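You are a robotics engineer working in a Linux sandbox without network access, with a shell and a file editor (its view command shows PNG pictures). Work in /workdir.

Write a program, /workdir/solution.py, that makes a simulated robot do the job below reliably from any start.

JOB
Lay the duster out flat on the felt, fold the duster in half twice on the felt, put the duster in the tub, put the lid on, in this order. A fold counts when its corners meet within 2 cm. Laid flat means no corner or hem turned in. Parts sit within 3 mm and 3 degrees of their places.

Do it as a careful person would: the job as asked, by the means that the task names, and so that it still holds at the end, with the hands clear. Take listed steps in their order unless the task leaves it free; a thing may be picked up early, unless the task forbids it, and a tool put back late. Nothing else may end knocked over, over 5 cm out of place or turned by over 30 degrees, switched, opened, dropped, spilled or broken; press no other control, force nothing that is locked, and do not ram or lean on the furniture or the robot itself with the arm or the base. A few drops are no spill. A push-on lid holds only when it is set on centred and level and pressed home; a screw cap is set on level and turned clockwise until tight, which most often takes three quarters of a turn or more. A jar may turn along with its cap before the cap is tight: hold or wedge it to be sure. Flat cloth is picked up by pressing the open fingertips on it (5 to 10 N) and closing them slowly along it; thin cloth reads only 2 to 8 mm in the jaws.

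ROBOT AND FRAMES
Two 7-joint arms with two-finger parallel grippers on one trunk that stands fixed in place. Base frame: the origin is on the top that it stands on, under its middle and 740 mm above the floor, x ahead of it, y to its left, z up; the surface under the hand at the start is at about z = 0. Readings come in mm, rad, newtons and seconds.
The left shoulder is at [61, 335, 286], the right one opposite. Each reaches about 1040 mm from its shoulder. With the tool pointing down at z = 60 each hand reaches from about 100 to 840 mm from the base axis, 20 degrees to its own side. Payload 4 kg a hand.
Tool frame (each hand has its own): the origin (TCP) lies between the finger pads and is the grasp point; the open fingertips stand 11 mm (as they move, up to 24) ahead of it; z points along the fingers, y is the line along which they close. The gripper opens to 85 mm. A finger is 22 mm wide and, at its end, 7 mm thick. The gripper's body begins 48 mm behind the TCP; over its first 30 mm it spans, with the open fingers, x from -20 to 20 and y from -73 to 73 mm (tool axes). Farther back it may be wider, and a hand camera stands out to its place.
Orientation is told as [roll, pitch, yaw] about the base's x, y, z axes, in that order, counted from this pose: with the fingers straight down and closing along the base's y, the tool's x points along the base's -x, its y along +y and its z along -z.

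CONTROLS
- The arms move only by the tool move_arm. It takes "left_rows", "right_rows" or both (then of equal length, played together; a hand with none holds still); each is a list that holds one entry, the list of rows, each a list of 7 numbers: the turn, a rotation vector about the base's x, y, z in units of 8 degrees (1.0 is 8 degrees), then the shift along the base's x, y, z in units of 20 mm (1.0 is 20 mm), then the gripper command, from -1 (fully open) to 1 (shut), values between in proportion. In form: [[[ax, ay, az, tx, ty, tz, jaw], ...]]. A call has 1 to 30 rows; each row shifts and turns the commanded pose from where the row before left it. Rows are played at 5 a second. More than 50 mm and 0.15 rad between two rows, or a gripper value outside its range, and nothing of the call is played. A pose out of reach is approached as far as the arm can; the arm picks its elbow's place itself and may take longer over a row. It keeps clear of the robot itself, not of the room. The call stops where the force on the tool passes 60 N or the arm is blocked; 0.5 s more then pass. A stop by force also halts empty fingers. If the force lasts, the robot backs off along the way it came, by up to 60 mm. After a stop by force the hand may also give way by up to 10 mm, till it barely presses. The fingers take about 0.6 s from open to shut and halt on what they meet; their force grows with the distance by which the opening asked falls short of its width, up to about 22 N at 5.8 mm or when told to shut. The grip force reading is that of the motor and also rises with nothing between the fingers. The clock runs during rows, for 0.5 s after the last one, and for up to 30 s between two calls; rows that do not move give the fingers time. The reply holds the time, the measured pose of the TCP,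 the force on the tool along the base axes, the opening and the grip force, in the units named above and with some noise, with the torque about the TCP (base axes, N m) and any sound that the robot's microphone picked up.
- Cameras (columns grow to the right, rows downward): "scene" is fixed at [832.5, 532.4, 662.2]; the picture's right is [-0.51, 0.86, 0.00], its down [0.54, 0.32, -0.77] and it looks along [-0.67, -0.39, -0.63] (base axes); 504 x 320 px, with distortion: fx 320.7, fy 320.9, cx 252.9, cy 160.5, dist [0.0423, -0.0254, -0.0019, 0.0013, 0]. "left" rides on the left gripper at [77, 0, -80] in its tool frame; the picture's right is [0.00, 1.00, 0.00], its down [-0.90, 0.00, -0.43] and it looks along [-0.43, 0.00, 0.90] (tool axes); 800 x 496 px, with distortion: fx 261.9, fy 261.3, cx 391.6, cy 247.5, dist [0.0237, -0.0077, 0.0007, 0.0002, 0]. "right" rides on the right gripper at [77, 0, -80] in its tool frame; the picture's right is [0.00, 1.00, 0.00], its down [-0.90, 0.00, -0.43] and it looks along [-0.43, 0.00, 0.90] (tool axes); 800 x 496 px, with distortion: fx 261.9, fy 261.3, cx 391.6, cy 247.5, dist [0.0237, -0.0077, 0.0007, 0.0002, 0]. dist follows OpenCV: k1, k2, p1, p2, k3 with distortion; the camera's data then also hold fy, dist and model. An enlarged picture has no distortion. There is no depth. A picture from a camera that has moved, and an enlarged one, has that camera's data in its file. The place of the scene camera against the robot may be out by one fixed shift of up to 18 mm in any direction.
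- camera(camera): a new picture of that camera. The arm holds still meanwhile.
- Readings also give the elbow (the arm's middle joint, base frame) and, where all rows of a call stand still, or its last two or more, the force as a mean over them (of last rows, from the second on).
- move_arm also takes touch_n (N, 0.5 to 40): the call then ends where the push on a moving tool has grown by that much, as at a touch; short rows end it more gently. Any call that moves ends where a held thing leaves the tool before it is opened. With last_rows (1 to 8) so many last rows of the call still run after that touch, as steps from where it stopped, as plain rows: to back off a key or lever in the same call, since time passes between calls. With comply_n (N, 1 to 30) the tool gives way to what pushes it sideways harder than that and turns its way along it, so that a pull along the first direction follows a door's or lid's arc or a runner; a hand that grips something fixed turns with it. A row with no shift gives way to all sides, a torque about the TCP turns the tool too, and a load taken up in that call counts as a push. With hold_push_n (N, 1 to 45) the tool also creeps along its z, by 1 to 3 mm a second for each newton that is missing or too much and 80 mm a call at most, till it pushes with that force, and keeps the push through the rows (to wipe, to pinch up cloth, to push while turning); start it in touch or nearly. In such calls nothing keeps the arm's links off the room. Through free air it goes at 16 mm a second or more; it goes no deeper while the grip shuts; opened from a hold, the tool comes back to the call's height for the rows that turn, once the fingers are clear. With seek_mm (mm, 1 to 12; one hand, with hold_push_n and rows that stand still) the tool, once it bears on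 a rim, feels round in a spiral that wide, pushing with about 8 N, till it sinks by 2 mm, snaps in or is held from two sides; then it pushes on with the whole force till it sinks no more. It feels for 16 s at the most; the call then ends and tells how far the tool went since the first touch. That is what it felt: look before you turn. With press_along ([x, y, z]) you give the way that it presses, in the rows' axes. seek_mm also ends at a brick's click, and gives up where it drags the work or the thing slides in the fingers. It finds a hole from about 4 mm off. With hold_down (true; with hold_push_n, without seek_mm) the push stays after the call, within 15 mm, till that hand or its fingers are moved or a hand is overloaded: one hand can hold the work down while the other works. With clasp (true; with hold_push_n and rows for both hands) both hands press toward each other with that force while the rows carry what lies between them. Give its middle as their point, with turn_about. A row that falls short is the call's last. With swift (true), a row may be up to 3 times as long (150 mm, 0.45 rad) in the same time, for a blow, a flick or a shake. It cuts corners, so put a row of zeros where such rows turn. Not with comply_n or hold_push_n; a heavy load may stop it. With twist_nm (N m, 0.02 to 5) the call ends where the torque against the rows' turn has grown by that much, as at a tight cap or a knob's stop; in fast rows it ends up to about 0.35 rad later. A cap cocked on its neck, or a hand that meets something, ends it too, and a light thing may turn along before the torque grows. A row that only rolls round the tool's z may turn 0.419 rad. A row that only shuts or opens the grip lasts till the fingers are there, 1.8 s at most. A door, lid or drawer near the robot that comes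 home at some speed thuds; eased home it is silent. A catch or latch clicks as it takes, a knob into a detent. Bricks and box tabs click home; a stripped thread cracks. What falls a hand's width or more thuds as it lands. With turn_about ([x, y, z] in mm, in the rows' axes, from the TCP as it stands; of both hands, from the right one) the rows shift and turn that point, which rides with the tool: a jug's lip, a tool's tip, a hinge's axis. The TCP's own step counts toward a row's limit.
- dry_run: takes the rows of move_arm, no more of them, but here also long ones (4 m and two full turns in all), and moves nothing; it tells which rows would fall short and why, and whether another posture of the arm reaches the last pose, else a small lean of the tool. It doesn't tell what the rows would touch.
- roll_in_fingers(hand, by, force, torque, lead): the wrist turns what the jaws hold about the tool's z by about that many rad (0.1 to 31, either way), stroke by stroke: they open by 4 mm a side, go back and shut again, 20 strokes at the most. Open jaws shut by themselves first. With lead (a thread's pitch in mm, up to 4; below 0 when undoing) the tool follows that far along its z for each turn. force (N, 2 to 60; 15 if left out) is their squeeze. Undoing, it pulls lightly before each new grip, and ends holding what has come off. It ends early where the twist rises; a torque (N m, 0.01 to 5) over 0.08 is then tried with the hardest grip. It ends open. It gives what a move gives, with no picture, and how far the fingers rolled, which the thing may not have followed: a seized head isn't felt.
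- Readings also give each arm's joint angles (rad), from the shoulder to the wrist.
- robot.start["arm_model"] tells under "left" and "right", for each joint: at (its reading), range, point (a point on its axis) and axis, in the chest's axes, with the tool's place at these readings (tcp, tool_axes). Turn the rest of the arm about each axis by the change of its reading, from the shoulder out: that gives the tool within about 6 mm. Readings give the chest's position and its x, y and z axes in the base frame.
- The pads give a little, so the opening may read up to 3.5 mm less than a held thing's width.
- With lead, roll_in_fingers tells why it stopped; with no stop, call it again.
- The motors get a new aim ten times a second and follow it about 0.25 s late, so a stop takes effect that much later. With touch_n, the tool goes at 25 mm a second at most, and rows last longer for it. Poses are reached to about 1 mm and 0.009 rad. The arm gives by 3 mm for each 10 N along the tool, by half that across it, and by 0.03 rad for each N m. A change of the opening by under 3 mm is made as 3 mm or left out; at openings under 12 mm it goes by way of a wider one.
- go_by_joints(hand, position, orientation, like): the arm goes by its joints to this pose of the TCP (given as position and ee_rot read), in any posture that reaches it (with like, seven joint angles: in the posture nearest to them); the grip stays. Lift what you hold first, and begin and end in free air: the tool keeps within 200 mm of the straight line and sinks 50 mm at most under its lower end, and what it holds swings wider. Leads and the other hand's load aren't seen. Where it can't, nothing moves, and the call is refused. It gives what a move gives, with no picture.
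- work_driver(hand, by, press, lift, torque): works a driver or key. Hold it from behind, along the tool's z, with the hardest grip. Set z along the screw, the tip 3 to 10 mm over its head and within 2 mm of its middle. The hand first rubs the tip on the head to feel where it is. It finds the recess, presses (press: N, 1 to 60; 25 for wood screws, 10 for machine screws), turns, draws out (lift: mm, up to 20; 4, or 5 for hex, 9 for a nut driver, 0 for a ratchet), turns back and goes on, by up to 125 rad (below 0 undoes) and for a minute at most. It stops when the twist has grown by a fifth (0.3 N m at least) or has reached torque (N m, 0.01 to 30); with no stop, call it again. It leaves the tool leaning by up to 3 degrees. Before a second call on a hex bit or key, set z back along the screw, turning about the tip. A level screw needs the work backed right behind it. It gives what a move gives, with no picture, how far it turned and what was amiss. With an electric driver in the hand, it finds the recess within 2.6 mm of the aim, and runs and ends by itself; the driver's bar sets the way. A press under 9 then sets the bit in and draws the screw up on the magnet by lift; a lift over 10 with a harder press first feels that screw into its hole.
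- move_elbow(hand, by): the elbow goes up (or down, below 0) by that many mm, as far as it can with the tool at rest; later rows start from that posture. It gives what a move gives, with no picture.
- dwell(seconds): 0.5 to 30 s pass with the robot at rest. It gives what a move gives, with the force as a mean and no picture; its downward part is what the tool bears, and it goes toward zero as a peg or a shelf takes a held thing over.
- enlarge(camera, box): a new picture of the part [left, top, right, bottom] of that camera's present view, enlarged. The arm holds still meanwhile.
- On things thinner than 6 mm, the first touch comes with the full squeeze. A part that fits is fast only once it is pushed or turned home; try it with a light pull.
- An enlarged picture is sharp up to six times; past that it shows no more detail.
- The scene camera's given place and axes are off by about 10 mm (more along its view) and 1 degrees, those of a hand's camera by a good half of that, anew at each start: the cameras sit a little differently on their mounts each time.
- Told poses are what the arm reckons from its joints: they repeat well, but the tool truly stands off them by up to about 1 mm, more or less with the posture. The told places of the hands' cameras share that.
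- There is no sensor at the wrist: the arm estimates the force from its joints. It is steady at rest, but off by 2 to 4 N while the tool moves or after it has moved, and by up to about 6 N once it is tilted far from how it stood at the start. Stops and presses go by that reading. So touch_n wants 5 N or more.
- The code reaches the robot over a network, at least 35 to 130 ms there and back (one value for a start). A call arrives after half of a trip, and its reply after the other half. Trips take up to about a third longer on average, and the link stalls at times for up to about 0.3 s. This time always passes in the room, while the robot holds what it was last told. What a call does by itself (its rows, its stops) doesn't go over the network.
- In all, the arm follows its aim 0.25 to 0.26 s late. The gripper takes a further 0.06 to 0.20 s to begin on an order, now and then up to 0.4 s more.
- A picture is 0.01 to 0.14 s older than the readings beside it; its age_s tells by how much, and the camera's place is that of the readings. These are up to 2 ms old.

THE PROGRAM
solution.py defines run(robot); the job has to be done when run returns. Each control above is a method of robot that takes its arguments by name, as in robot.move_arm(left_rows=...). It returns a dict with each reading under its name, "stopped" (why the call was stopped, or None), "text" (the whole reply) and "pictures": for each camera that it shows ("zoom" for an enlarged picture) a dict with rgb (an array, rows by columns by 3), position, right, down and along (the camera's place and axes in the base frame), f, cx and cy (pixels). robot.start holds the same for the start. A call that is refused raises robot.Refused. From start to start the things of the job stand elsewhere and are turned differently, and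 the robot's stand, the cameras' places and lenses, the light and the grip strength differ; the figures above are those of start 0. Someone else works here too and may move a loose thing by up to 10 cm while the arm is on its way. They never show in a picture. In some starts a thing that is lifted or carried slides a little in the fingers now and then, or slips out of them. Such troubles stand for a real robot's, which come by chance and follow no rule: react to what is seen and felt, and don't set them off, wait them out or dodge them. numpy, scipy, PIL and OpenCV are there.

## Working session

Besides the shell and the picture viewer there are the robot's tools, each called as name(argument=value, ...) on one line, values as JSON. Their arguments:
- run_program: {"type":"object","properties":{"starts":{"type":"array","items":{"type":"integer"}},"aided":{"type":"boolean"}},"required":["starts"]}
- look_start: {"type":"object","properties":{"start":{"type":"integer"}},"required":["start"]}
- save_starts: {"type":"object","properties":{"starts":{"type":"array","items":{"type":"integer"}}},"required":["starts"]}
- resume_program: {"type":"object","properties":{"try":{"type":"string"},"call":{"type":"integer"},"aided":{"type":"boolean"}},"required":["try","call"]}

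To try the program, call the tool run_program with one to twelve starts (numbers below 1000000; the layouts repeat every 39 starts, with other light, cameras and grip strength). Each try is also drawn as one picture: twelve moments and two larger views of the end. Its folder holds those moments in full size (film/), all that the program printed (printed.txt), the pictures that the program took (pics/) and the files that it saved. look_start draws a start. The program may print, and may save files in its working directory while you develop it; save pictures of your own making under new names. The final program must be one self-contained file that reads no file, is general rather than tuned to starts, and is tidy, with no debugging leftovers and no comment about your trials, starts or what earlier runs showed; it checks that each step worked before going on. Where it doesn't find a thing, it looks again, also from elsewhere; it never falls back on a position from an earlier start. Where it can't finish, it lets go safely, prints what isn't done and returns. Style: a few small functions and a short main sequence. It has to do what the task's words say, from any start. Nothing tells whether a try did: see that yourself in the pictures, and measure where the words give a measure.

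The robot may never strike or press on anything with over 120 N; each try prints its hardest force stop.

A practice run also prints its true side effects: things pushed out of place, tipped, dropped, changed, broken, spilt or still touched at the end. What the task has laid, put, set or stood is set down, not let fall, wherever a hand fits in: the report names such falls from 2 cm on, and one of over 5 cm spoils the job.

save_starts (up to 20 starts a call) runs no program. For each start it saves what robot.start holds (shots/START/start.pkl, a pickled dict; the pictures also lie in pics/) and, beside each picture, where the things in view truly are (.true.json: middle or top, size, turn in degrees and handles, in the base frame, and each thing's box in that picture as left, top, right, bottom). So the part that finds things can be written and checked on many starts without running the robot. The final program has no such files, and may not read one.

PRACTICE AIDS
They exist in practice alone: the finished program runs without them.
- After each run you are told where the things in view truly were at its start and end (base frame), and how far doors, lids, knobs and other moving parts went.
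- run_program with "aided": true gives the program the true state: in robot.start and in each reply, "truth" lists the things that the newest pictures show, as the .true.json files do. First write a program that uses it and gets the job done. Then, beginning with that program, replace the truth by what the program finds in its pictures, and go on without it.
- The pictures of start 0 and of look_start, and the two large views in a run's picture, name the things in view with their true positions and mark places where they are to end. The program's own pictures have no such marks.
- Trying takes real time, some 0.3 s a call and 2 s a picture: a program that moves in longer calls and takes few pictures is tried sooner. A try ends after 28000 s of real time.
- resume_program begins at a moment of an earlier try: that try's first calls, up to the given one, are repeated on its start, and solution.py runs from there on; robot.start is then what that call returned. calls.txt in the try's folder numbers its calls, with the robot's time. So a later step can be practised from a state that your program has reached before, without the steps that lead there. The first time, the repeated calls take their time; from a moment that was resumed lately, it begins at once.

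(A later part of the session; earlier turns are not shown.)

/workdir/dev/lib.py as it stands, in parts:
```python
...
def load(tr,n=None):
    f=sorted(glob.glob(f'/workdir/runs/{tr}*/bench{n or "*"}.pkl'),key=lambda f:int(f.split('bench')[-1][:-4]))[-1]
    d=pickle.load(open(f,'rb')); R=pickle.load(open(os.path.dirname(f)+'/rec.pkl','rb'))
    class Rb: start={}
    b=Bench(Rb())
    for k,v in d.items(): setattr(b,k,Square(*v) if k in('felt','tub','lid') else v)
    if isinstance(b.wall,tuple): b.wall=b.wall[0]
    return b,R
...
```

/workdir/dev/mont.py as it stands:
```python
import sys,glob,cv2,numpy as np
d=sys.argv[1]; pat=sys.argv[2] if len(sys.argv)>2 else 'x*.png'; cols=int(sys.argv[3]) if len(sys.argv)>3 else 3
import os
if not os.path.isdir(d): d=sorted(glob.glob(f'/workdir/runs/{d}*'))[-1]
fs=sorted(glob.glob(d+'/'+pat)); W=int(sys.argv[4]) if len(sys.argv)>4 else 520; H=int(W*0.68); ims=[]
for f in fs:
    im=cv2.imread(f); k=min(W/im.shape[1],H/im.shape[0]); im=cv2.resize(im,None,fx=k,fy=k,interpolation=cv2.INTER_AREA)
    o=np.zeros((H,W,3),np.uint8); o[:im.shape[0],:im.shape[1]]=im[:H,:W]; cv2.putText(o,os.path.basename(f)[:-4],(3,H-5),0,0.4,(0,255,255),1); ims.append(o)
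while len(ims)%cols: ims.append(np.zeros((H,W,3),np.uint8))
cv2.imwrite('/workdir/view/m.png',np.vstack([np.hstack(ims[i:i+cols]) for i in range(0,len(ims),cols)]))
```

```bash
cd /workdir; cat src/z_dev.py; ls dev; cat dev/g2.py dev/multi.py dev/build.sh dev/see.sh dev/lg.sh
```

```text
# ---- dev tail
import time, pickle, sys, traceback
T0=time.time(); REC=[]
def log(*a,out=False):
    t=f"[{time.time()-T0:.0f}] "+' '.join(str(x).replace("np.float64","").replace("np.complex128","") for x in a)
    open('log.txt','a').write(t+'\n')
    if out: print(t)
def fmt(p): return f'({p.at.real:.0f},{p.at.imag:.0f},{p.z:.0f} y{np.degrees(p.yaw):.0f} l{np.degrees(abs(p.lean)):.0f})'
def fmts(P): return ' '.join(h[0]+fmt(p) for h,p in P.items())
class Spy:
    def __init__(s,r): SPY[:]=[s]; s.r=r; s.start=r.start; s.Refused=r.Refused; s.truth={}; s.n=0; s.t=0
    def __getattr__(s,name):
        f=getattr(s.r,name)
        def g(**k):
            s.n+=1
            if s.t>LIMIT: raise SystemError('time limit')
            try: r=f(**k)
            except s.Refused as e: log(s.n,'REFUSED',name,e); raise
            if r.get("t",s.t)-s.t>14: log(s.n,"LONG",name,round(r["t"]-s.t,1))
            s.last=r
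            s.t=r.get("t",s.t)
            if name in('camera','enlarge'): s.truth.update({t['name']:t for t in r.get('truth',[])})
            if name=='dry_run':
                for key in r:
                    if 'fall short' in key: log(s.n,'dry',key[:5],r[key].split("(",1)[-1][:60])
            elif r.get('stopped'): log(s.n,'touch' if 'as much as' in r['stopped'] else 'STOP',r['stopped'][11:30 if 'as much as' in r['stopped'] else 100])
            if name=='move_elbow': log(s.n,'elbow',k['hand'],r[k['hand']+'_elbow'])
            return r
        return g
def sq(q): return None if not q else f'({q.at.real:.1f},{q.at.imag:.1f} {np.degrees(np.angle(q.axis)):.1f} {q.side:.1f})'
def save(): pickle.dump(REC,open('rec.pkl','wb'))
_bm=best_move
def best_move(bench,moves):
    t=time.time(); r=_bm(bench,moves); d=[c for c,m in moves if m is r[0]][0]
    log(f'  move V3 doubt {d:.1f}',fmts(r[1]),'->',fmts(r[2][-1]),f'{time.time()-t:.1f}s'); REC[-1]['grips']=[g.at for g in r[0].grips]; REC[-1]['tag']=REC[-1].get('tag','')+f' {len(r[1])}h'; save(); return r
_st=stretch
def stretch(bench,sure):
    a=bench.arms; s0=abs(a.pose('left').at-a.pose('right').at); _st(bench,sure); r=abs(a.pose("left").at-a.pose("right").at); log(f"  stretch {int(sure)} {s0:.0f}->{r:.0f}",a.state['left_opening'],a.state['right_opening']); return r
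_pi=pinch
def pinch(bench,*a,**k):
    r=_pi(bench,*a,**k); A=bench.arms; log('  pinched n',bench.robot.n,[(h[0],A.state[h+'_opening'],round(A.pose(h).z,1),A.state[h+'_contact_force'][2]) for h in HANDS if A.jaws[h]==0]); return r
_ld=Bench.look_down
def look_down(s,*a,**k): s.lastview=_ld(s,*a,**k); return s.lastview
Bench.look_down=look_down
_ol=Bench.outline
def outline(b):
    ring=_ol(b); spy=b.robot
    d=spy.truth.get('duster',{}); cs=corners_of(ring); v=b.ringview
    P=grid(ring.mean(),260,1.0,b.felt.axis)[::-1]
    REC.append(dict(ring=ring,truth=d,img=v.read(v.rgb,P,2).astype(np.uint8),P0=P[0,0],ax=b.felt.axis,n=spy.n)); save()
    pickle.dump({k:v for k,v in vars(b).items() if k in('wall','mounts','duster','last_held','middle')} | {k:tuple(getattr(b,k)) for k in ('felt','tub','lid')},open(f'bench{spy.n}.pkl','wb'))
    log(f'#{len(REC)} n{spy.n} t{spy.t:.0f} area {area(ring)/297**2:.3f} open',d.get('lies_open'),[(round(np.degrees(c.angle)),round(c.blunt)) for c in cs] if len(cs)<6 else len(cs))
    return ring
Bench.outline=outline
_run=run
def run(robot):
    spy=Spy(robot); b=Bench(spy)
    try: test(spy,b) if 'test' in globals() else _run(spy)
    except Exception as e:
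        log('EXC',repr(e),[(f.name,f.lineno) for f in traceback.extract_tb(e.__traceback__)][1:],out=True)
    log('end t',spy.t,'calls',spy.n,[round(area(r['ring'])/297**2,2) for r in REC],out=True)

def wrap(name,show):
    f=globals()[name]
    def g(*a,**k):
        t=time.time(); r=f(*a,**k); log(' ',name,show(r,*a),f'{time.time()-t:.0f}s'); return r
    globals()[name]=g
wrap('best_fold',lambda r,*a:fmts(r[0])+' -> '+fmts(fold_path(*r)[-1]))
wrap('lid_plan',lambda r,*a:r[0]+fmt(r[1])+f' turn {r[2]:.2f}')
wrap('fold_spots',lambda r,*a:f'{len(r)} best {r[0][0]:.1f}' if r else 'none')
def corners4(b):
    d=b.robot.truth.get('duster')
    if d: C=np.array(d['own_corners']); return [round(np.linalg.norm(C[i]-C[j])) for i,j in ((0,1),(1,2),(2,3),(3,0),(0,2),(1,3))]
_if=is_folded
def is_folded(b,ring,way,width):
    r=_if(b,ring,way,width); quad=facing(ring,way); local=(ring-quad[:2].mean())/(1j*unit(quad[1]-quad[0]))
    REC[-1].setdefault('checks',[]).append((way,width,r)); save()
    log(f'  folded? {width:.0f} {int(r)} n{b.robot.n} len {local.real.max():.0f} wid {np.ptp(local.imag):.0f} way {np.degrees(np.angle(way)):.0f}',corners4(b),relq(b,ring.mean(),way),out=abs(area(ring)/HALF/width-1)<0.4); return r
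_sd=set_down
def set_down(b): log('HITCH',b.robot.n,sys.exc_info()[1],out=True); _sd(b)

wrap('locate',lambda r,v,k,at,*a:f'{k.name} {k.top:.0f} {sq(r)} off {abs(r.at-at) if r else -1:.1f}')
wrap('sized_up',lambda r,*a:f'{sq(r[0])} top {r[1]:.1f}')
wrap('lower_lid',lambda r,b,h,*a:f'{r} {fmt(b.arms.pose(h))} F{b.arms.state[h+"_contact_force"]} n{b.robot.n}')
_ln=lies_neatly
def lies_neatly(b,ring):
    r=_ln(b,ring); sd=cv2.minAreaRect(np.float32(np.c_[ring.real,ring.imag]))[1]
    log(f'  neat? {int(r)} n{b.robot.n} {sd[0]:.0f}x{sd[1]:.0f} fill {area(ring)/np.prod(sd):.2f} out {outside(b.tub,ring).max():.0f}',corners4(b),out=True); return r
_hi=Hitch.__init__
def hi(s,m):
    _hi(s,m); log('hitch:',m,[f.name for f in traceback.extract_stack()[-5:-1]],SPY[0].n if SPY else '',*([SPY[0].last['text'].replace('\n',' | ')[:900]] if 'get there' in m else []))
Hitch.__init__=hi
SPY=[]

LIMIT=800
_lt=lay_in_tub
def lay_in_tub(b,held,*a):
    b.robot.camera(camera='scene'); h,=held; log('  stow pinch',h,b.arms.state[h+'_opening'],corners4(b),fmts(held),out=True); _lt(b,held,*a)
_sm=smooth
def smooth(b,ring): log('  smooth n',b.robot.n); REC[-1]['tag']='smooth'; _sm(b,ring)

_kt=Bench.keep_track
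def kt(b,view):
    b.ringview=view; t,l=b.tub,b.lid; _kt(b,view)
    if (t,l)!=(b.tub,b.lid): log('  TRACK tub',round(abs(t.at-b.tub.at)),'lid',round(abs(l.at-b.lid.at)),out=True)
Bench.keep_track=kt

_so=sweep_out
def sweep_out(b,ring,c): log('  sweep n',b.robot.n,round(c.blunt)); REC[-1]['tag']='sweep'; _so(b,ring,c)
_to=turn_over
def turn_over(b,*a): log('  turn n',b.robot.n); REC[-1]['tag']='turn'; _to(b,*a)
_th=try_hold
def try_hold(b,hands,w):
    A=b.arms; pl=A.play; got=[]
    def play(*a,**k):
        r=pl(*a,**k); got.append([(h[0],A.state[h+'_opening']) for h in hands]); return r
    A.play=play
    try: _th(b,hands,w)
    finally: del A.play; log('  tried',got[0])
_wo=wipe_off
def wipe_off(b,w):
    A=b.arms; log('  wipe',[(h[0],A.state[h+'_opening'],fmt(A.pose(h))) for h in b.creeps]); _wo(b,w)


def relq(b,at,way):
    d=b.robot.truth.get('duster')
    if d: Q=(np.array(d['own_corners'])@[1,1j,0]-at)/way; return sorted((round(q.imag),round(q.real)) for q in Q)
_cs=corner_seen
def corner_seen(b,h,near,inw,reach):
    r=_cs(b,h,near,inw,reach); d=b.robot.truth.get('duster'); t=''
    if d: C=np.array(d['own_corners']); Z=C@[1,1j,0]; k=np.argsort(abs(Z-r))[:2]; t=[(np.round((Z[i]-r)/-inw),int(C[i,2])) for i in k if abs(Z[i]-r)<30]
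    log('  corner',h,h in b.mounts,'n',b.robot.n,'vs plan',np.round((r-near)/-inw),'true-seen',t); return r
_tr=take_ridge
def take_ridge(b,poses):
    held=_tr(b,poses); b.robot.camera(camera='scene'); ahead=1j*unit(np.subtract(*[p.at for p in held.values()]))
    log('  crease n',b.robot.n,[(h[0],b.arms.state[h+'_opening'],round(abs(p.lean),2)) for h,p in held.items()],relq(b,middle_of(held),ahead),out=True); return held
LIMIT=900
__pycache__
both.py
build.sh
col.py
common.py
crn.py
crn2.py
cs.py
e1.py
e10.py
e11.py
e12.py
e13.py
e14.py
e15.py
e16.py
e16f.py
e17.py
e17f.py
e18.py
e19.py
e2.py
e20.py
e20f.py
e3.py
e4.py
e5.py
e6.py
e7.py
e8.py
e9.py
enh.py
fa.py
fe.py
fv.py
g1.py
g2.py
h11.py
hc.py
held.py
hq.py
k.py
last.sh
lg.sh
lib.py
mast.py
mock.py
mont.py
multi.py
plan.py
r1.py
r2.py
r3.py
rec.py
rect.py
res.sh
resume.py
s1.py
see.sh
sheet.py
t1.py
t2.py
t3.py
t3_.py
t4.py
t4_.py
t5_.py
tk.py
v.sh
x.py
x1.py
x2.py
x3.py
x4.py
x5.py
x6.py
x7.py
y1.py
y2.py
y3.py
y4.py
y5.py
z1.py
def stage(b,tag,at,z=20):
    snap(b,tag,at+22-28j,400,z); Q=tc(b); log(tag,[tuple(int(x) for x in q) for q in Q],[b.arms.state[h+'_opening'] for h in HANDS],out=True)
_wo2=wipe_off
def wipe_off(b,w):
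    stage(b,'down',b.duster); _wo2(b,w); stage(b,'free',b.duster)
_rc2=release_crease
def release_crease(b):
    stage(b,'laid',b.duster); _rc2(b); stage(b,'free',b.duster)
_tr2=take_ridge
def take_ridge(b,p):
    r=_tr2(b,p); stage(b,'ridge',b.duster); return r
def test(spy,b):
    restore(spy,b,0,0); ring=b.outline(); way=fold_once(b,ring); ring=b.outline(); is_folded(b,ring,way,297)
    way=fold_again(b,ring,way); ring=b.outline(); is_folded(b,ring,way,148.5)
# multi.py harness.py 'params' TRY/N ... : build a program that resumes from any of these moments
import sys,subprocess,pickle
h,par,pts=sys.argv[1],sys.argv[2],sys.argv[3:]
S={}
for p in pts:
    tr,n=p.split('/'); n,_,bn=n.partition(':'); S[p]=(open(f'/workdir/runs/{tr}/bench{bn or n}.pkl','rb').read(),[l for l in open(f'/workdir/runs/{tr}/calls.txt') if l.split()[0].rstrip(':.')==n][0])
import re
T={k:(v[0],float(re.search(r't\s*=?\s*([0-9.]+)',v[1]).group(1)) if re.search(r'\bt\s*=?\s*([0-9.]+)',v[1]) else float(re.findall(r'[0-9]+\.[0-9]+',v[1])[0])) for k,v in S.items()}
print({k:v[1] for k,v in T.items()})
tail=f'POINTS={T!r}\n'+open('/workdir/dev/resume.py').read().replace("d=pickle.loads(SAVED)","t=spy.dwell(seconds=0.5)['t']; key=min(POINTS,key=lambda k:abs(POINTS[k][1]-t)); KEY[:]=[key]; d=pickle.loads(POINTS[key][0]); log(key,t)")+'KEY=[]\nLIMIT=5000\n'+open('/workdir/dev/common.py').read()+open('/workdir/dev/'+h).read()+'\n'+par+'\n'
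open('/tmp/res_tail.py','w').write(tail); subprocess.run(['/workdir/dev/build.sh','/tmp/res_tail.py'])
#!/bin/bash
cd /workdir/src; cat a_head.py b_vision.py c_motion.py d_bench.py $(ls e_*.py f_*.py 2>/dev/null) z_dev.py $1 > /workdir/solution.py; python -c "exec(open('/workdir/solution.py').read())"
#!/bin/bash
# see.sh RUN_DIR_PREFIX : snaps + outlines in one picture
cd /workdir; rm -f view/m.png view/a.png; d=$(ls -d runs/$1*|head -1); s=${d##*start}
python dev/mont.py $d 'x*.png' ${C:-3} ${W:-530}; cp view/m.png view/a.png
n=$(python -c "import pickle;print(len(pickle.load(open('$d/rec.pkl','rb'))))")
PACK=1 W=400 C=4 python dev/rec.py $1 $s:${2:-1}-$n
python - <<'P'
import cv2,numpy as np
a,b=cv2.imread('view/a.png'),cv2.imread('view/m.png'); w=max(a.shape[1],b.shape[1])
cv2.imwrite('view/m.png',np.vstack([np.pad(x,((0,0),(0,w-x.shape[1]),(0,0))) for x in (a,b)]))
P
#!/bin/bash
# lg.sh RUN starts...
r=$1; shift; for s in "$@"; do echo == $s; grep -a -E '#|pinched|tried|stretch|HITCH|STOP|FOLD|EXC|sweep|smooth|turn n|move V|folded|neat|stow|TRACK' /workdir/runs/${r}_start$s/log.txt | cut -d' ' -f2- | tr -d "()'" | sed 's/ open .*//; s/ area//; s/ t\([0-9]*\) / t\1 /; s/pinched n//; s/move \(V.\) doubt \([0-9.-]*\).*/\1 d\2/; s/, [0-9.-]*, [0-9.-]*\([],]\)/\1/g; s/the //g; s/force on tool passed its limit at//; s/readings are.*//; s/stretch/st/; s/did not get there.*//; s/; commanded.*//; s/EXC SystemErr.*/LIMIT/' | tr '\n' ' ' | sed 's/#/\n#/g' | tr -s ' '| tr -d ',' | cut -c1-190; done
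```

```bash
cd /workdir; for r in 105 106 107 108; do d=$(ls -d runs/${r}_*); echo == $d; cut -c1-260 $d/log.txt | grep -v -E 'touch|elbow'; done; cat dev/common.py dev/resume.py
```

```text
== runs/105_start61
[1] 1 LONG dwell 245.6
[1] 098_start61/129 245.6
[4] #1 n5 t248 area 0.953 open 0.96 [(93, 3), (95, -1), (86, 4), (95, 2)]
[13]   fold_spots 63 best 0.6 8s
[13] zig 3.4 r(512,94,0 y-119 l0) l(644,327,0 y-119 l0) -> r(498,116,2 y-75 l0) l(430,376,2 y-75 l0)
[13] seen-true [(1+3j), (-1+1j)]
[21] 7 LONG move_arm 16.3
[29]   pinched n 10 [('l', 2.0, (1.1), 7.3), ('r', 2.0, (1.1), 7.4)]
[29] offs {'right': (-41+13j), 'left': (-41-11j)}
[32]   tried [('r', 2.0), ('l', 2.0)]
[41] hang [(161, -146, 270), (160, 144, 264), (135, -129, 28), (154, 149, 23)]
[48] look [(-53, -146, 69), (-52, 145, 70), (119, -134, 1), (122, 151, 1)]
[50] tail turn -0.7 len 285
[55] arc [(92, -134, 10), (97, 151, 10), (115, -135, 1), (128, 151, 2)]
[59] down [(92, -132, 1), (96, 151, 2), (112, -135, 1), (128, 152, 1)]
[66] wiped [(134, -132, 1), (132, 150, 1), (130, -136, 0), (137, 151, 0)]
[68] free [(133, -133, 1), (131, 150, 5), (130, -136, 1), (136, 151, 1)]
[73] #2 n29 t296 area 0.486 open 0.5 [(83, 2), (92, 2), (88, 3), (85, 3)]
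[73] RESULT [((4+3j), 1, 1), ((-4-1j), 5, 1)]
[73] end t 295.6 calls 29 [(0.95), (0.49)]
== runs/106_start61
[1] 1 LONG dwell 245.6
[1] 098_start61/129 245.6
[4] #1 n5 t249 area 0.953 open 0.96 [(92, 3), (95, -1), (85, 4), (95, 2)]
[8]   fold_spots 60 best 1.9 4s
[8]   best_fold r(508,86,0 y-119 l0) l(643,327,0 y-119 l0) -> r(386,171,2 y-165 l0) l(653,243,2 y-165 l0) 0s
[14]   corner right False n 8 vs plan (-2+12j) true-seen [((-1-7j), 1)]
[15]   corner left True n 9 vs plan (4-0j) true-seen [((-3-2j), 3)]
[22]   pinched n 12 [('l', 2.0, (1.0), 6.0), ('r', 2.0, (1.1), 7.0)]
[24]   tried [('l', 2.0), ('r', 2.0)]
[37]   corner right False n 16 vs plan (-14+10j) true-seen [((-1-8j), 1)]
[38]   corner left True n 17 vs plan (2+7j) true-seen [((-1+1j), 1)]
[42]   wipe [('r', 2.0, '(402,179,2 y-165 l0)'), ('l', 2.0, '(658,248,2 y-165 l0)')]
[53] #2 n23 t287 area 0.488 open 0.5 [(92, 2), (88, 3), (87, 3), (82, 3)]
[53]   folded? 297 1 n23 len 150 wid 308 way 105 [17, 275, 3, 287, 285, 277] [(-144, -79), (-134, -66), (141, -71), (143, -73)]
[56]   fold_spots 158 best 0.3 3s
[56]   best_fold l(392,264,0 y-71 l6) r(429,155,0 y-251 l6) -> l(464,286,2 y-75 l6) r(494,175,2 y-255 l6) 0s
[61]   corner left True n 27 vs plan (-11+10j) true-seen []
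[63]   corner right False n 28 vs plan (9+2j) true-seen [((-6-0j), 1), ((-8+1j), 2)]
[77]   pinched n 31 [('l', 4.0, (2.2), 5.8), ('r', 4.0, (2.7), 8.1)]
[78] pinched [(686, 201, 1), (674, 211, 4), (439, 142, 1), (438, 140, 0)] [4.0, 4.0]
[83]   tried [('l', 2.4), ('r', 4.0)]
[84] tried [(684, 201, 1), (672, 211, 4), (443, 140, 24), (452, 143, 17)] [2.4, 4.0]
[106]   corner left True n 38 vs plan (-1-8j) true-seen []
[108]   corner right False n 39 vs plan (4+4j) true-seen [((-8+0j), 1)]
[116] down [(458, 145, 2), (479, 156, 1), (488, 152, 2), (511, 161, 2)] [2.4, 4.0]
[116]   wipe [('l', 2.4, '(470,289,4 y-78 l6)'), ('r', 4.0, '(495,171,5 y-258 l6)')]
[128] free [(455, 142, 1), (477, 154, 1), (458, 146, 2), (509, 160, 4)] [44.0, 44.8]
[132] #3 n47 t324 area 0.244 open 0.26 [(90, 2), (89, 8), (97, 1), (111, 0)]
[132]   folded? 148 1 n47 len 155 wid 160 way 13 [25, 21, 53, 57, 5, 33] [(-71, -75), (-68, -71), (-65, -18), (-64, -50)]
[132] end t 323.5 calls 47 [(0.95), (0.49), (0.24)]
== runs/107_start61
[1] 1 LONG dwell 245.6
[1] 098_start61/129 245.6
[4] #1 n5 t248 area 0.953 open 0.96 [(92, 3), (95, -1), (85, 4), (95, 2)]
[9]   fold_spots 60 best 1.9 5s
[9]   best_fold r(508,86,0 y-119 l0) l(643,327,0 y-119 l0) -> r(386,171,3 y-165 l0) l(653,243,3 y-165 l0) 0s
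[17]   corner right False n 8 vs plan (-3+12j) true-seen [((-1-7j), 1)]
[18]   corner left True n 9 vs plan (4-0j) true-seen [((-3-2j), 3)]
[26]   pinched n 12 [('l', 2.0, (0.9), 6.9), ('r', 2.0, (1.2), 5.9)]
[28]   tried [('l', 2.0), ('r', 2.0)]
[41]   corner right False n 16 vs plan (-18+20j) true-seen [((-11-17j), 1)]
[42]   corner left True n 17 vs plan (3+3j) true-seen [((-1+0j), 1)]
[47] turn [(681, 201, 2), (670, 228, 24), (413, 159, 22), (413, 149, 1)] [2.0, 2.0]
[50] low [(682, 202, 2), (669, 230, 4), (411, 163, 3), (407, 136, 1)] [2.0, 2.0]
[55]   wipe [('r', 2.0, '(413,179,4 y-165 l0)'), ('l', 2.0, '(656,244,3 y-165 l0)')]
[71] #2 n28 t293 area 0.458 open 0.48 [(91, 3), (90, 3), (85, 4), (83, 3)]
[71]   folded? 297 1 n28 len 151 wid 305 way 105 [10, 271, 25, 285, 277, 280] [(-149, -57), (-142, -50), (128, -62), (135, -87)]
[73]   fold_spots 158 best 0.3 2s
[74]   best_fold l(397,206,0 y-64 l6) r(437,124,0 y-244 l13) -> l(468,349,3 y-75 l6) r(491,261,3 y-255 l13) 0s
[79]   corner left True n 31 vs plan (-6+7j) true-seen []
[79]   corner right False n 32 vs plan (8+2j) true-seen [((-6-0j), 1)]
[93]   pinched n 35 [('l', 2.4, (2.0), 7.7), ('r', 2.4, (3.4), 7.5)]
[94] pinched [(687, 199, 1), (678, 203, 4), (451, 135, 7), (450, 108, 1)] [2.4, 2.4]
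[99]   tried [('l', 2.4), ('r', 2.0)]
[100] tried [(686, 199, 1), (677, 203, 4), (451, 135, 38), (459, 108, 22)] [2.4, 2.0]
[123]   corner left True n 41 vs plan (-3-21j) true-seen []
[124]   corner right False n 42 vs plan (-1+13j) true-seen [((-7-0j), 1), ((-14+1j), 1)]
[130] hitch: the left hand did not get there: None ['fold_again', 'fold', 'follow', 'follow'] 43 t: 317.7 | left_position: [508.7, 366.1, 69.1] | left_ee_rot: [-0.234, -0.112, -1.339] | left_contact_force: [1.4, -3.8, -2.1] | left_ft_torque: [-0.09, -0.17, 0.0
[130] EXC Hitch('the left hand did not get there: None') [('test', 1682), ('fold_again', 1239), ('fold', 1225), ('follow', 1686), ('follow', 421)]
[130] end t 317.7 calls 43 [(0.95), (0.46)]
== runs/108_start61
[1] 1 LONG dwell 245.6
[1] 098_start61/129 245.6
[4] #1 n5 t249 area 0.953 open 0.96 [(92, 3), (96, -1), (86, 4), (95, 2)]
[13]   fold_spots 61 best 0.5 9s
[13]   best_fold l(305,249,0 y-215 l7) r(532,92,0 y-215 l0) -> l(407,401,3 y-255 l7) r(478,134,3 y-255 l0) 0s
[20] 7 LONG move_arm 14.2
[22]   corner left True n 8 vs plan (1+1j) true-seen [((-1+2j), 7)]
[22]   corner right False n 9 vs plan (2+6j) true-seen [((-7-2j), 1)]
[30]   pinched n 12 [('l', 2.0, (1.9), 7.6), ('r', 1.6, (1.2), 7.0)]
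[32]   tried [('l', 2.0), ('r', 1.6)]
[48]   corner left True n 16 vs plan (9+10j) true-seen [((-1+1j), 1)]
[49]   corner right False n 17 vs plan (-0-55j) true-seen [((-10+9j), 7)]
[56] down [(351, 421, 2), (424, 132, 1), (453, 135, 1), (388, 420, 2)] [2.0, 1.6]
[56]   wipe [('l', 2.0, '(403,419,3 y-260 l7)'), ('r', 1.6, '(451,148,3 y-260 l0)')]
[67] free [(333, 416, 2), (414, 131, 1), (423, 135, 5), (346, 411, 4)] [43.6, 43.6]
[71] #2 n26 t292 area 0.496 open 0.51 [(89, 3), (92, 2), (89, 3), (87, 2)]
[71]   folded? 297 1 n26 len 148 wid 303 way 10 [296, 11, 287, 14, 295, 288] [(-155, -57), (-153, -48), (132, -77), (139, -89)]
[72]   fold_spots 152 best 0.4 2s
[73]   best_fold r(426,288,0 y16 l17) l(502,310,0 y-164 l7) -> r(420,326,11 y15 l17) l(496,346,11 y-165 l7) 0s
[99]   pinched n 33 [('l', 1.6, (2.2), 10.5)]
[140]   crease n 39 [('r', 2.4, (0.3)), ('l', 1.6, (0.13))] [(-82, 116), (-81, 133), (-80, -135), (-72, -116)]
[141] ridge [(353, 406, 2), (423, 148, 4), (417, 164, 5), (365, 390, 2)] [1.6, 2.4]
[167] laid [(406, 185, 1), (407, 185, 4), (400, 203, 6), (404, 205, 1)] [1.6, 2.4]
[175] free [(407, 184, 1), (407, 184, 4), (401, 202, 7), (405, 205, 1)] [17.6, 18.4]
[183] #3 n49 t346 area 0.254 open 0.26 [(97, 2), (93, 0), (97, 8), (81, 4)]
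[183]   folded? 148 0 n49 len 161 wid 149 way 105 [3, 19, 8, 21, 20, 21] [(64, -56), (68, -77), (68, -77), (69, -58)]
[183] end t 345.9 calls 49 [(0.95), (0.5), (0.25)]
def meet(spy):
    d=spy.truth.get('duster')
    if d: C=np.array(d['own_corners']); return [round(np.linalg.norm(C[i]-C[j])) for i,j in ((0,1),(1,2),(2,3),(3,0),(0,2),(1,3))]
K=[0]
def snap(b,tag,at,size=330,z=20):
    p=b.robot.start.get('pictures',{}).get('scene') or SCENE.get('p') or SCENE.setdefault('p',b.robot.camera(camera='scene')['pictures']['scene'])
    d=xyz(at,z)-p['position']; r=d@p['along']; u=p['cx']+p['f']*(d@p['right'])/r; v=p['cy']+p['f']*(d@p['down'])/r; h=p['f']*size/r/2
    im=b.robot.enlarge(camera='scene',box=[int(max(0,u-h)),int(max(0,v-h*.66)),int(min(504,u+h)),int(min(320,v+h*.66))])['pictures']['zoom']['rgb']
    K[0]+=1; cv2.imwrite(f'x{K[0]:02d}_{tag}.png',np.asarray(im)[...,::-1])
SCENE={}
def rel(b,way,tag):
    """true corners in the frame of the way, from the hands' middle"""
    d=b.robot.truth.get('duster'); C=np.array(d['own_corners']); P=(C[:,0]+1j*C[:,1]); m=P.mean(); Q=(P-m)/way
    log(tag,'along',np.round(Q.real).astype(int).tolist(),'across',np.round(Q.imag).astype(int).tolist(),'z',C[:,2].astype(int).tolist(),'max',max(meet(b.robot)),out=True)
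def tc(b): return np.array(b.robot.truth['duster']['own_corners'])
def own(b,hand,tag,box=(330,215,450,325)):
    im=b.robot.enlarge(camera=hand,box=list(box))['pictures']['zoom']['rgb']; K[0]+=1
    im=np.clip(255*(np.asarray(im)/255.)**0.6,0,255).astype(np.uint8); cv2.imwrite(f'x{K[0]:02d}_{tag}.png',im[...,::-1])
def land(b,P,F=8):
    A=b.arms; A.follow([{h:backed_off(p,22) for h,p in P.items()}],20); A.feel([{h:backed_off(p,1) for h,p in P.items()}],5,F)
def restore(spy,b,tr,n):
    """bench as saved at an earlier look"""
    d=pickle.loads(SAVED)
    for k,v in d.items(): setattr(b,k,Square(*v) if k in('felt','tub','lid') else v)
    if isinstance(b.wall,tuple): b.wall=b.wall[0]
    b.arms.state=spy.dwell(seconds=0.5)
    for h in HANDS: b.arms.jaws[h]=round(b.arms.state[h+'_opening']) if b.arms.state[h+'_opening']>12 else 0
```

```bash
cd /workdir; grep -a -h -E 'stow pinch|missed some|neat\?' runs/09[6-8]_*/log.txt | cut -c1-200; python - <<'P'
import pickle
R=pickle.load(open('/workdir/runs/108_start61/rec.pkl','rb'))
print(R[-1]['truth'])
P
nproc; free -g
```

```text
[1308]   stow pinch left 6.4 [17, 4, 13, 13, 14, 14] l(298,89,6 y-202 l0)
[1389]   neat? 0 n400 149x159 fill 0.87 out 8 [22, 13, 18, 22, 19, 27]
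[1691]   stow pinch left 11.8 [19, 14, 2, 9, 9, 16] l(298,91,5 y-200 l0)
[1737]   neat? 0 n519 160x153 fill 0.90 out 2 [11, 4, 11, 23, 15, 13]
[1191] hitch: the pinch missed some layers ['run', 'run', 'fold_and_stow', 'stow'] 344
[1191] HITCH 344 the pinch missed some layers
[1226] hitch: the pinch missed some layers ['run', 'run', 'fold_and_stow', 'stow'] 363
[1226] HITCH 363 the pinch missed some layers
[1145]   stow pinch left 9.0 [13, 8, 23, 26, 10, 26] l(474,363,5 y-171 l0)
[1186]   neat? 0 n307 173x158 fill 0.75 out 21 [80, 48, 44, 50, 69, 50]
[1191] hitch: the pinch missed some layers ['run', 'run', 'fold_and_stow', 'stow'] 246
[1191] HITCH 246 the pinch missed some layers
[1131] hitch: the pinch missed some layers ['run', 'run', 'fold_and_stow', 'stow'] 298
[1131] HITCH 298 the pinch missed some layers
[1216] hitch: the pinch missed some layers ['run', 'run', 'fold_and_stow', 'stow'] 347
[1216] HITCH 347 the pinch missed some layers
[1695] hitch: the pinch missed some layers ['run', 'run', 'fold_and_stow', 'stow'] 426
[1695] HITCH 426 the pinch missed some layers
{'name': 'duster', 'centre': [455.0, 276.0, 4.0], 'corners': [[537.0, 218.0, 17.0], [499.0, 361.0, 14.0], [371.0, 338.0, 13.0], [407.0, 184.0, 1.0]], 'top_z': 19.0, 'own_corners': [[407.0, 184.0, 1.0], [407.0, 184.0, 4.0], [401.0, 202.0, 7.0], [405.0, 205.0, 1.0]], 'lies_open': 0.26}
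2
               total        used        free      shared  buff/cache   available
Mem:               3           0           3           0           0           3
Swap:              0           0           0
```

```bash
cd /workdir; ls runs/108_start61 runs/108_start61/pics | head -80; tail -5 runs/108_start61/calls.txt | cut -c1-200; W=400 C=4 bash dev/see.sh 108 2
```

```text
runs/108_start61:
bench26.pkl
bench49.pkl
bench5.pkl
calls.txt
film
film.png
log.txt
pics
printed.txt
rec.pkl
solution.py
x01_down.png
x02_free.png
x03_ridge.png
x04_laid.png
x05_free.png

runs/108_start61/pics:
158_zoom.json
158_zoom.png
163_zoom.json
163_zoom.png
167_left.json
167_left.png
168_right.json
168_right.png
176_left.json
176_left.png
177_right.json
177_right.png
179_scene.json
179_scene.png
180_zoom.json
180_zoom.png
183_zoom.json
183_zoom.png
186_zoom.json
186_zoom.png
190_right.json
190_right.png
191_left.json
191_left.png
201_scene.json
201_scene.png
202_zoom.json
202_zoom.png
205_zoom.json
205_zoom.png
208_zoom.json
208_zoom.png
212_zoom.json
212_zoom.png
174 337.9 s move_arm
175 338.0 s enlarge
176 339.3 s dry_run
177 345.9 s move_arm
178 346.1 s enlarge
```

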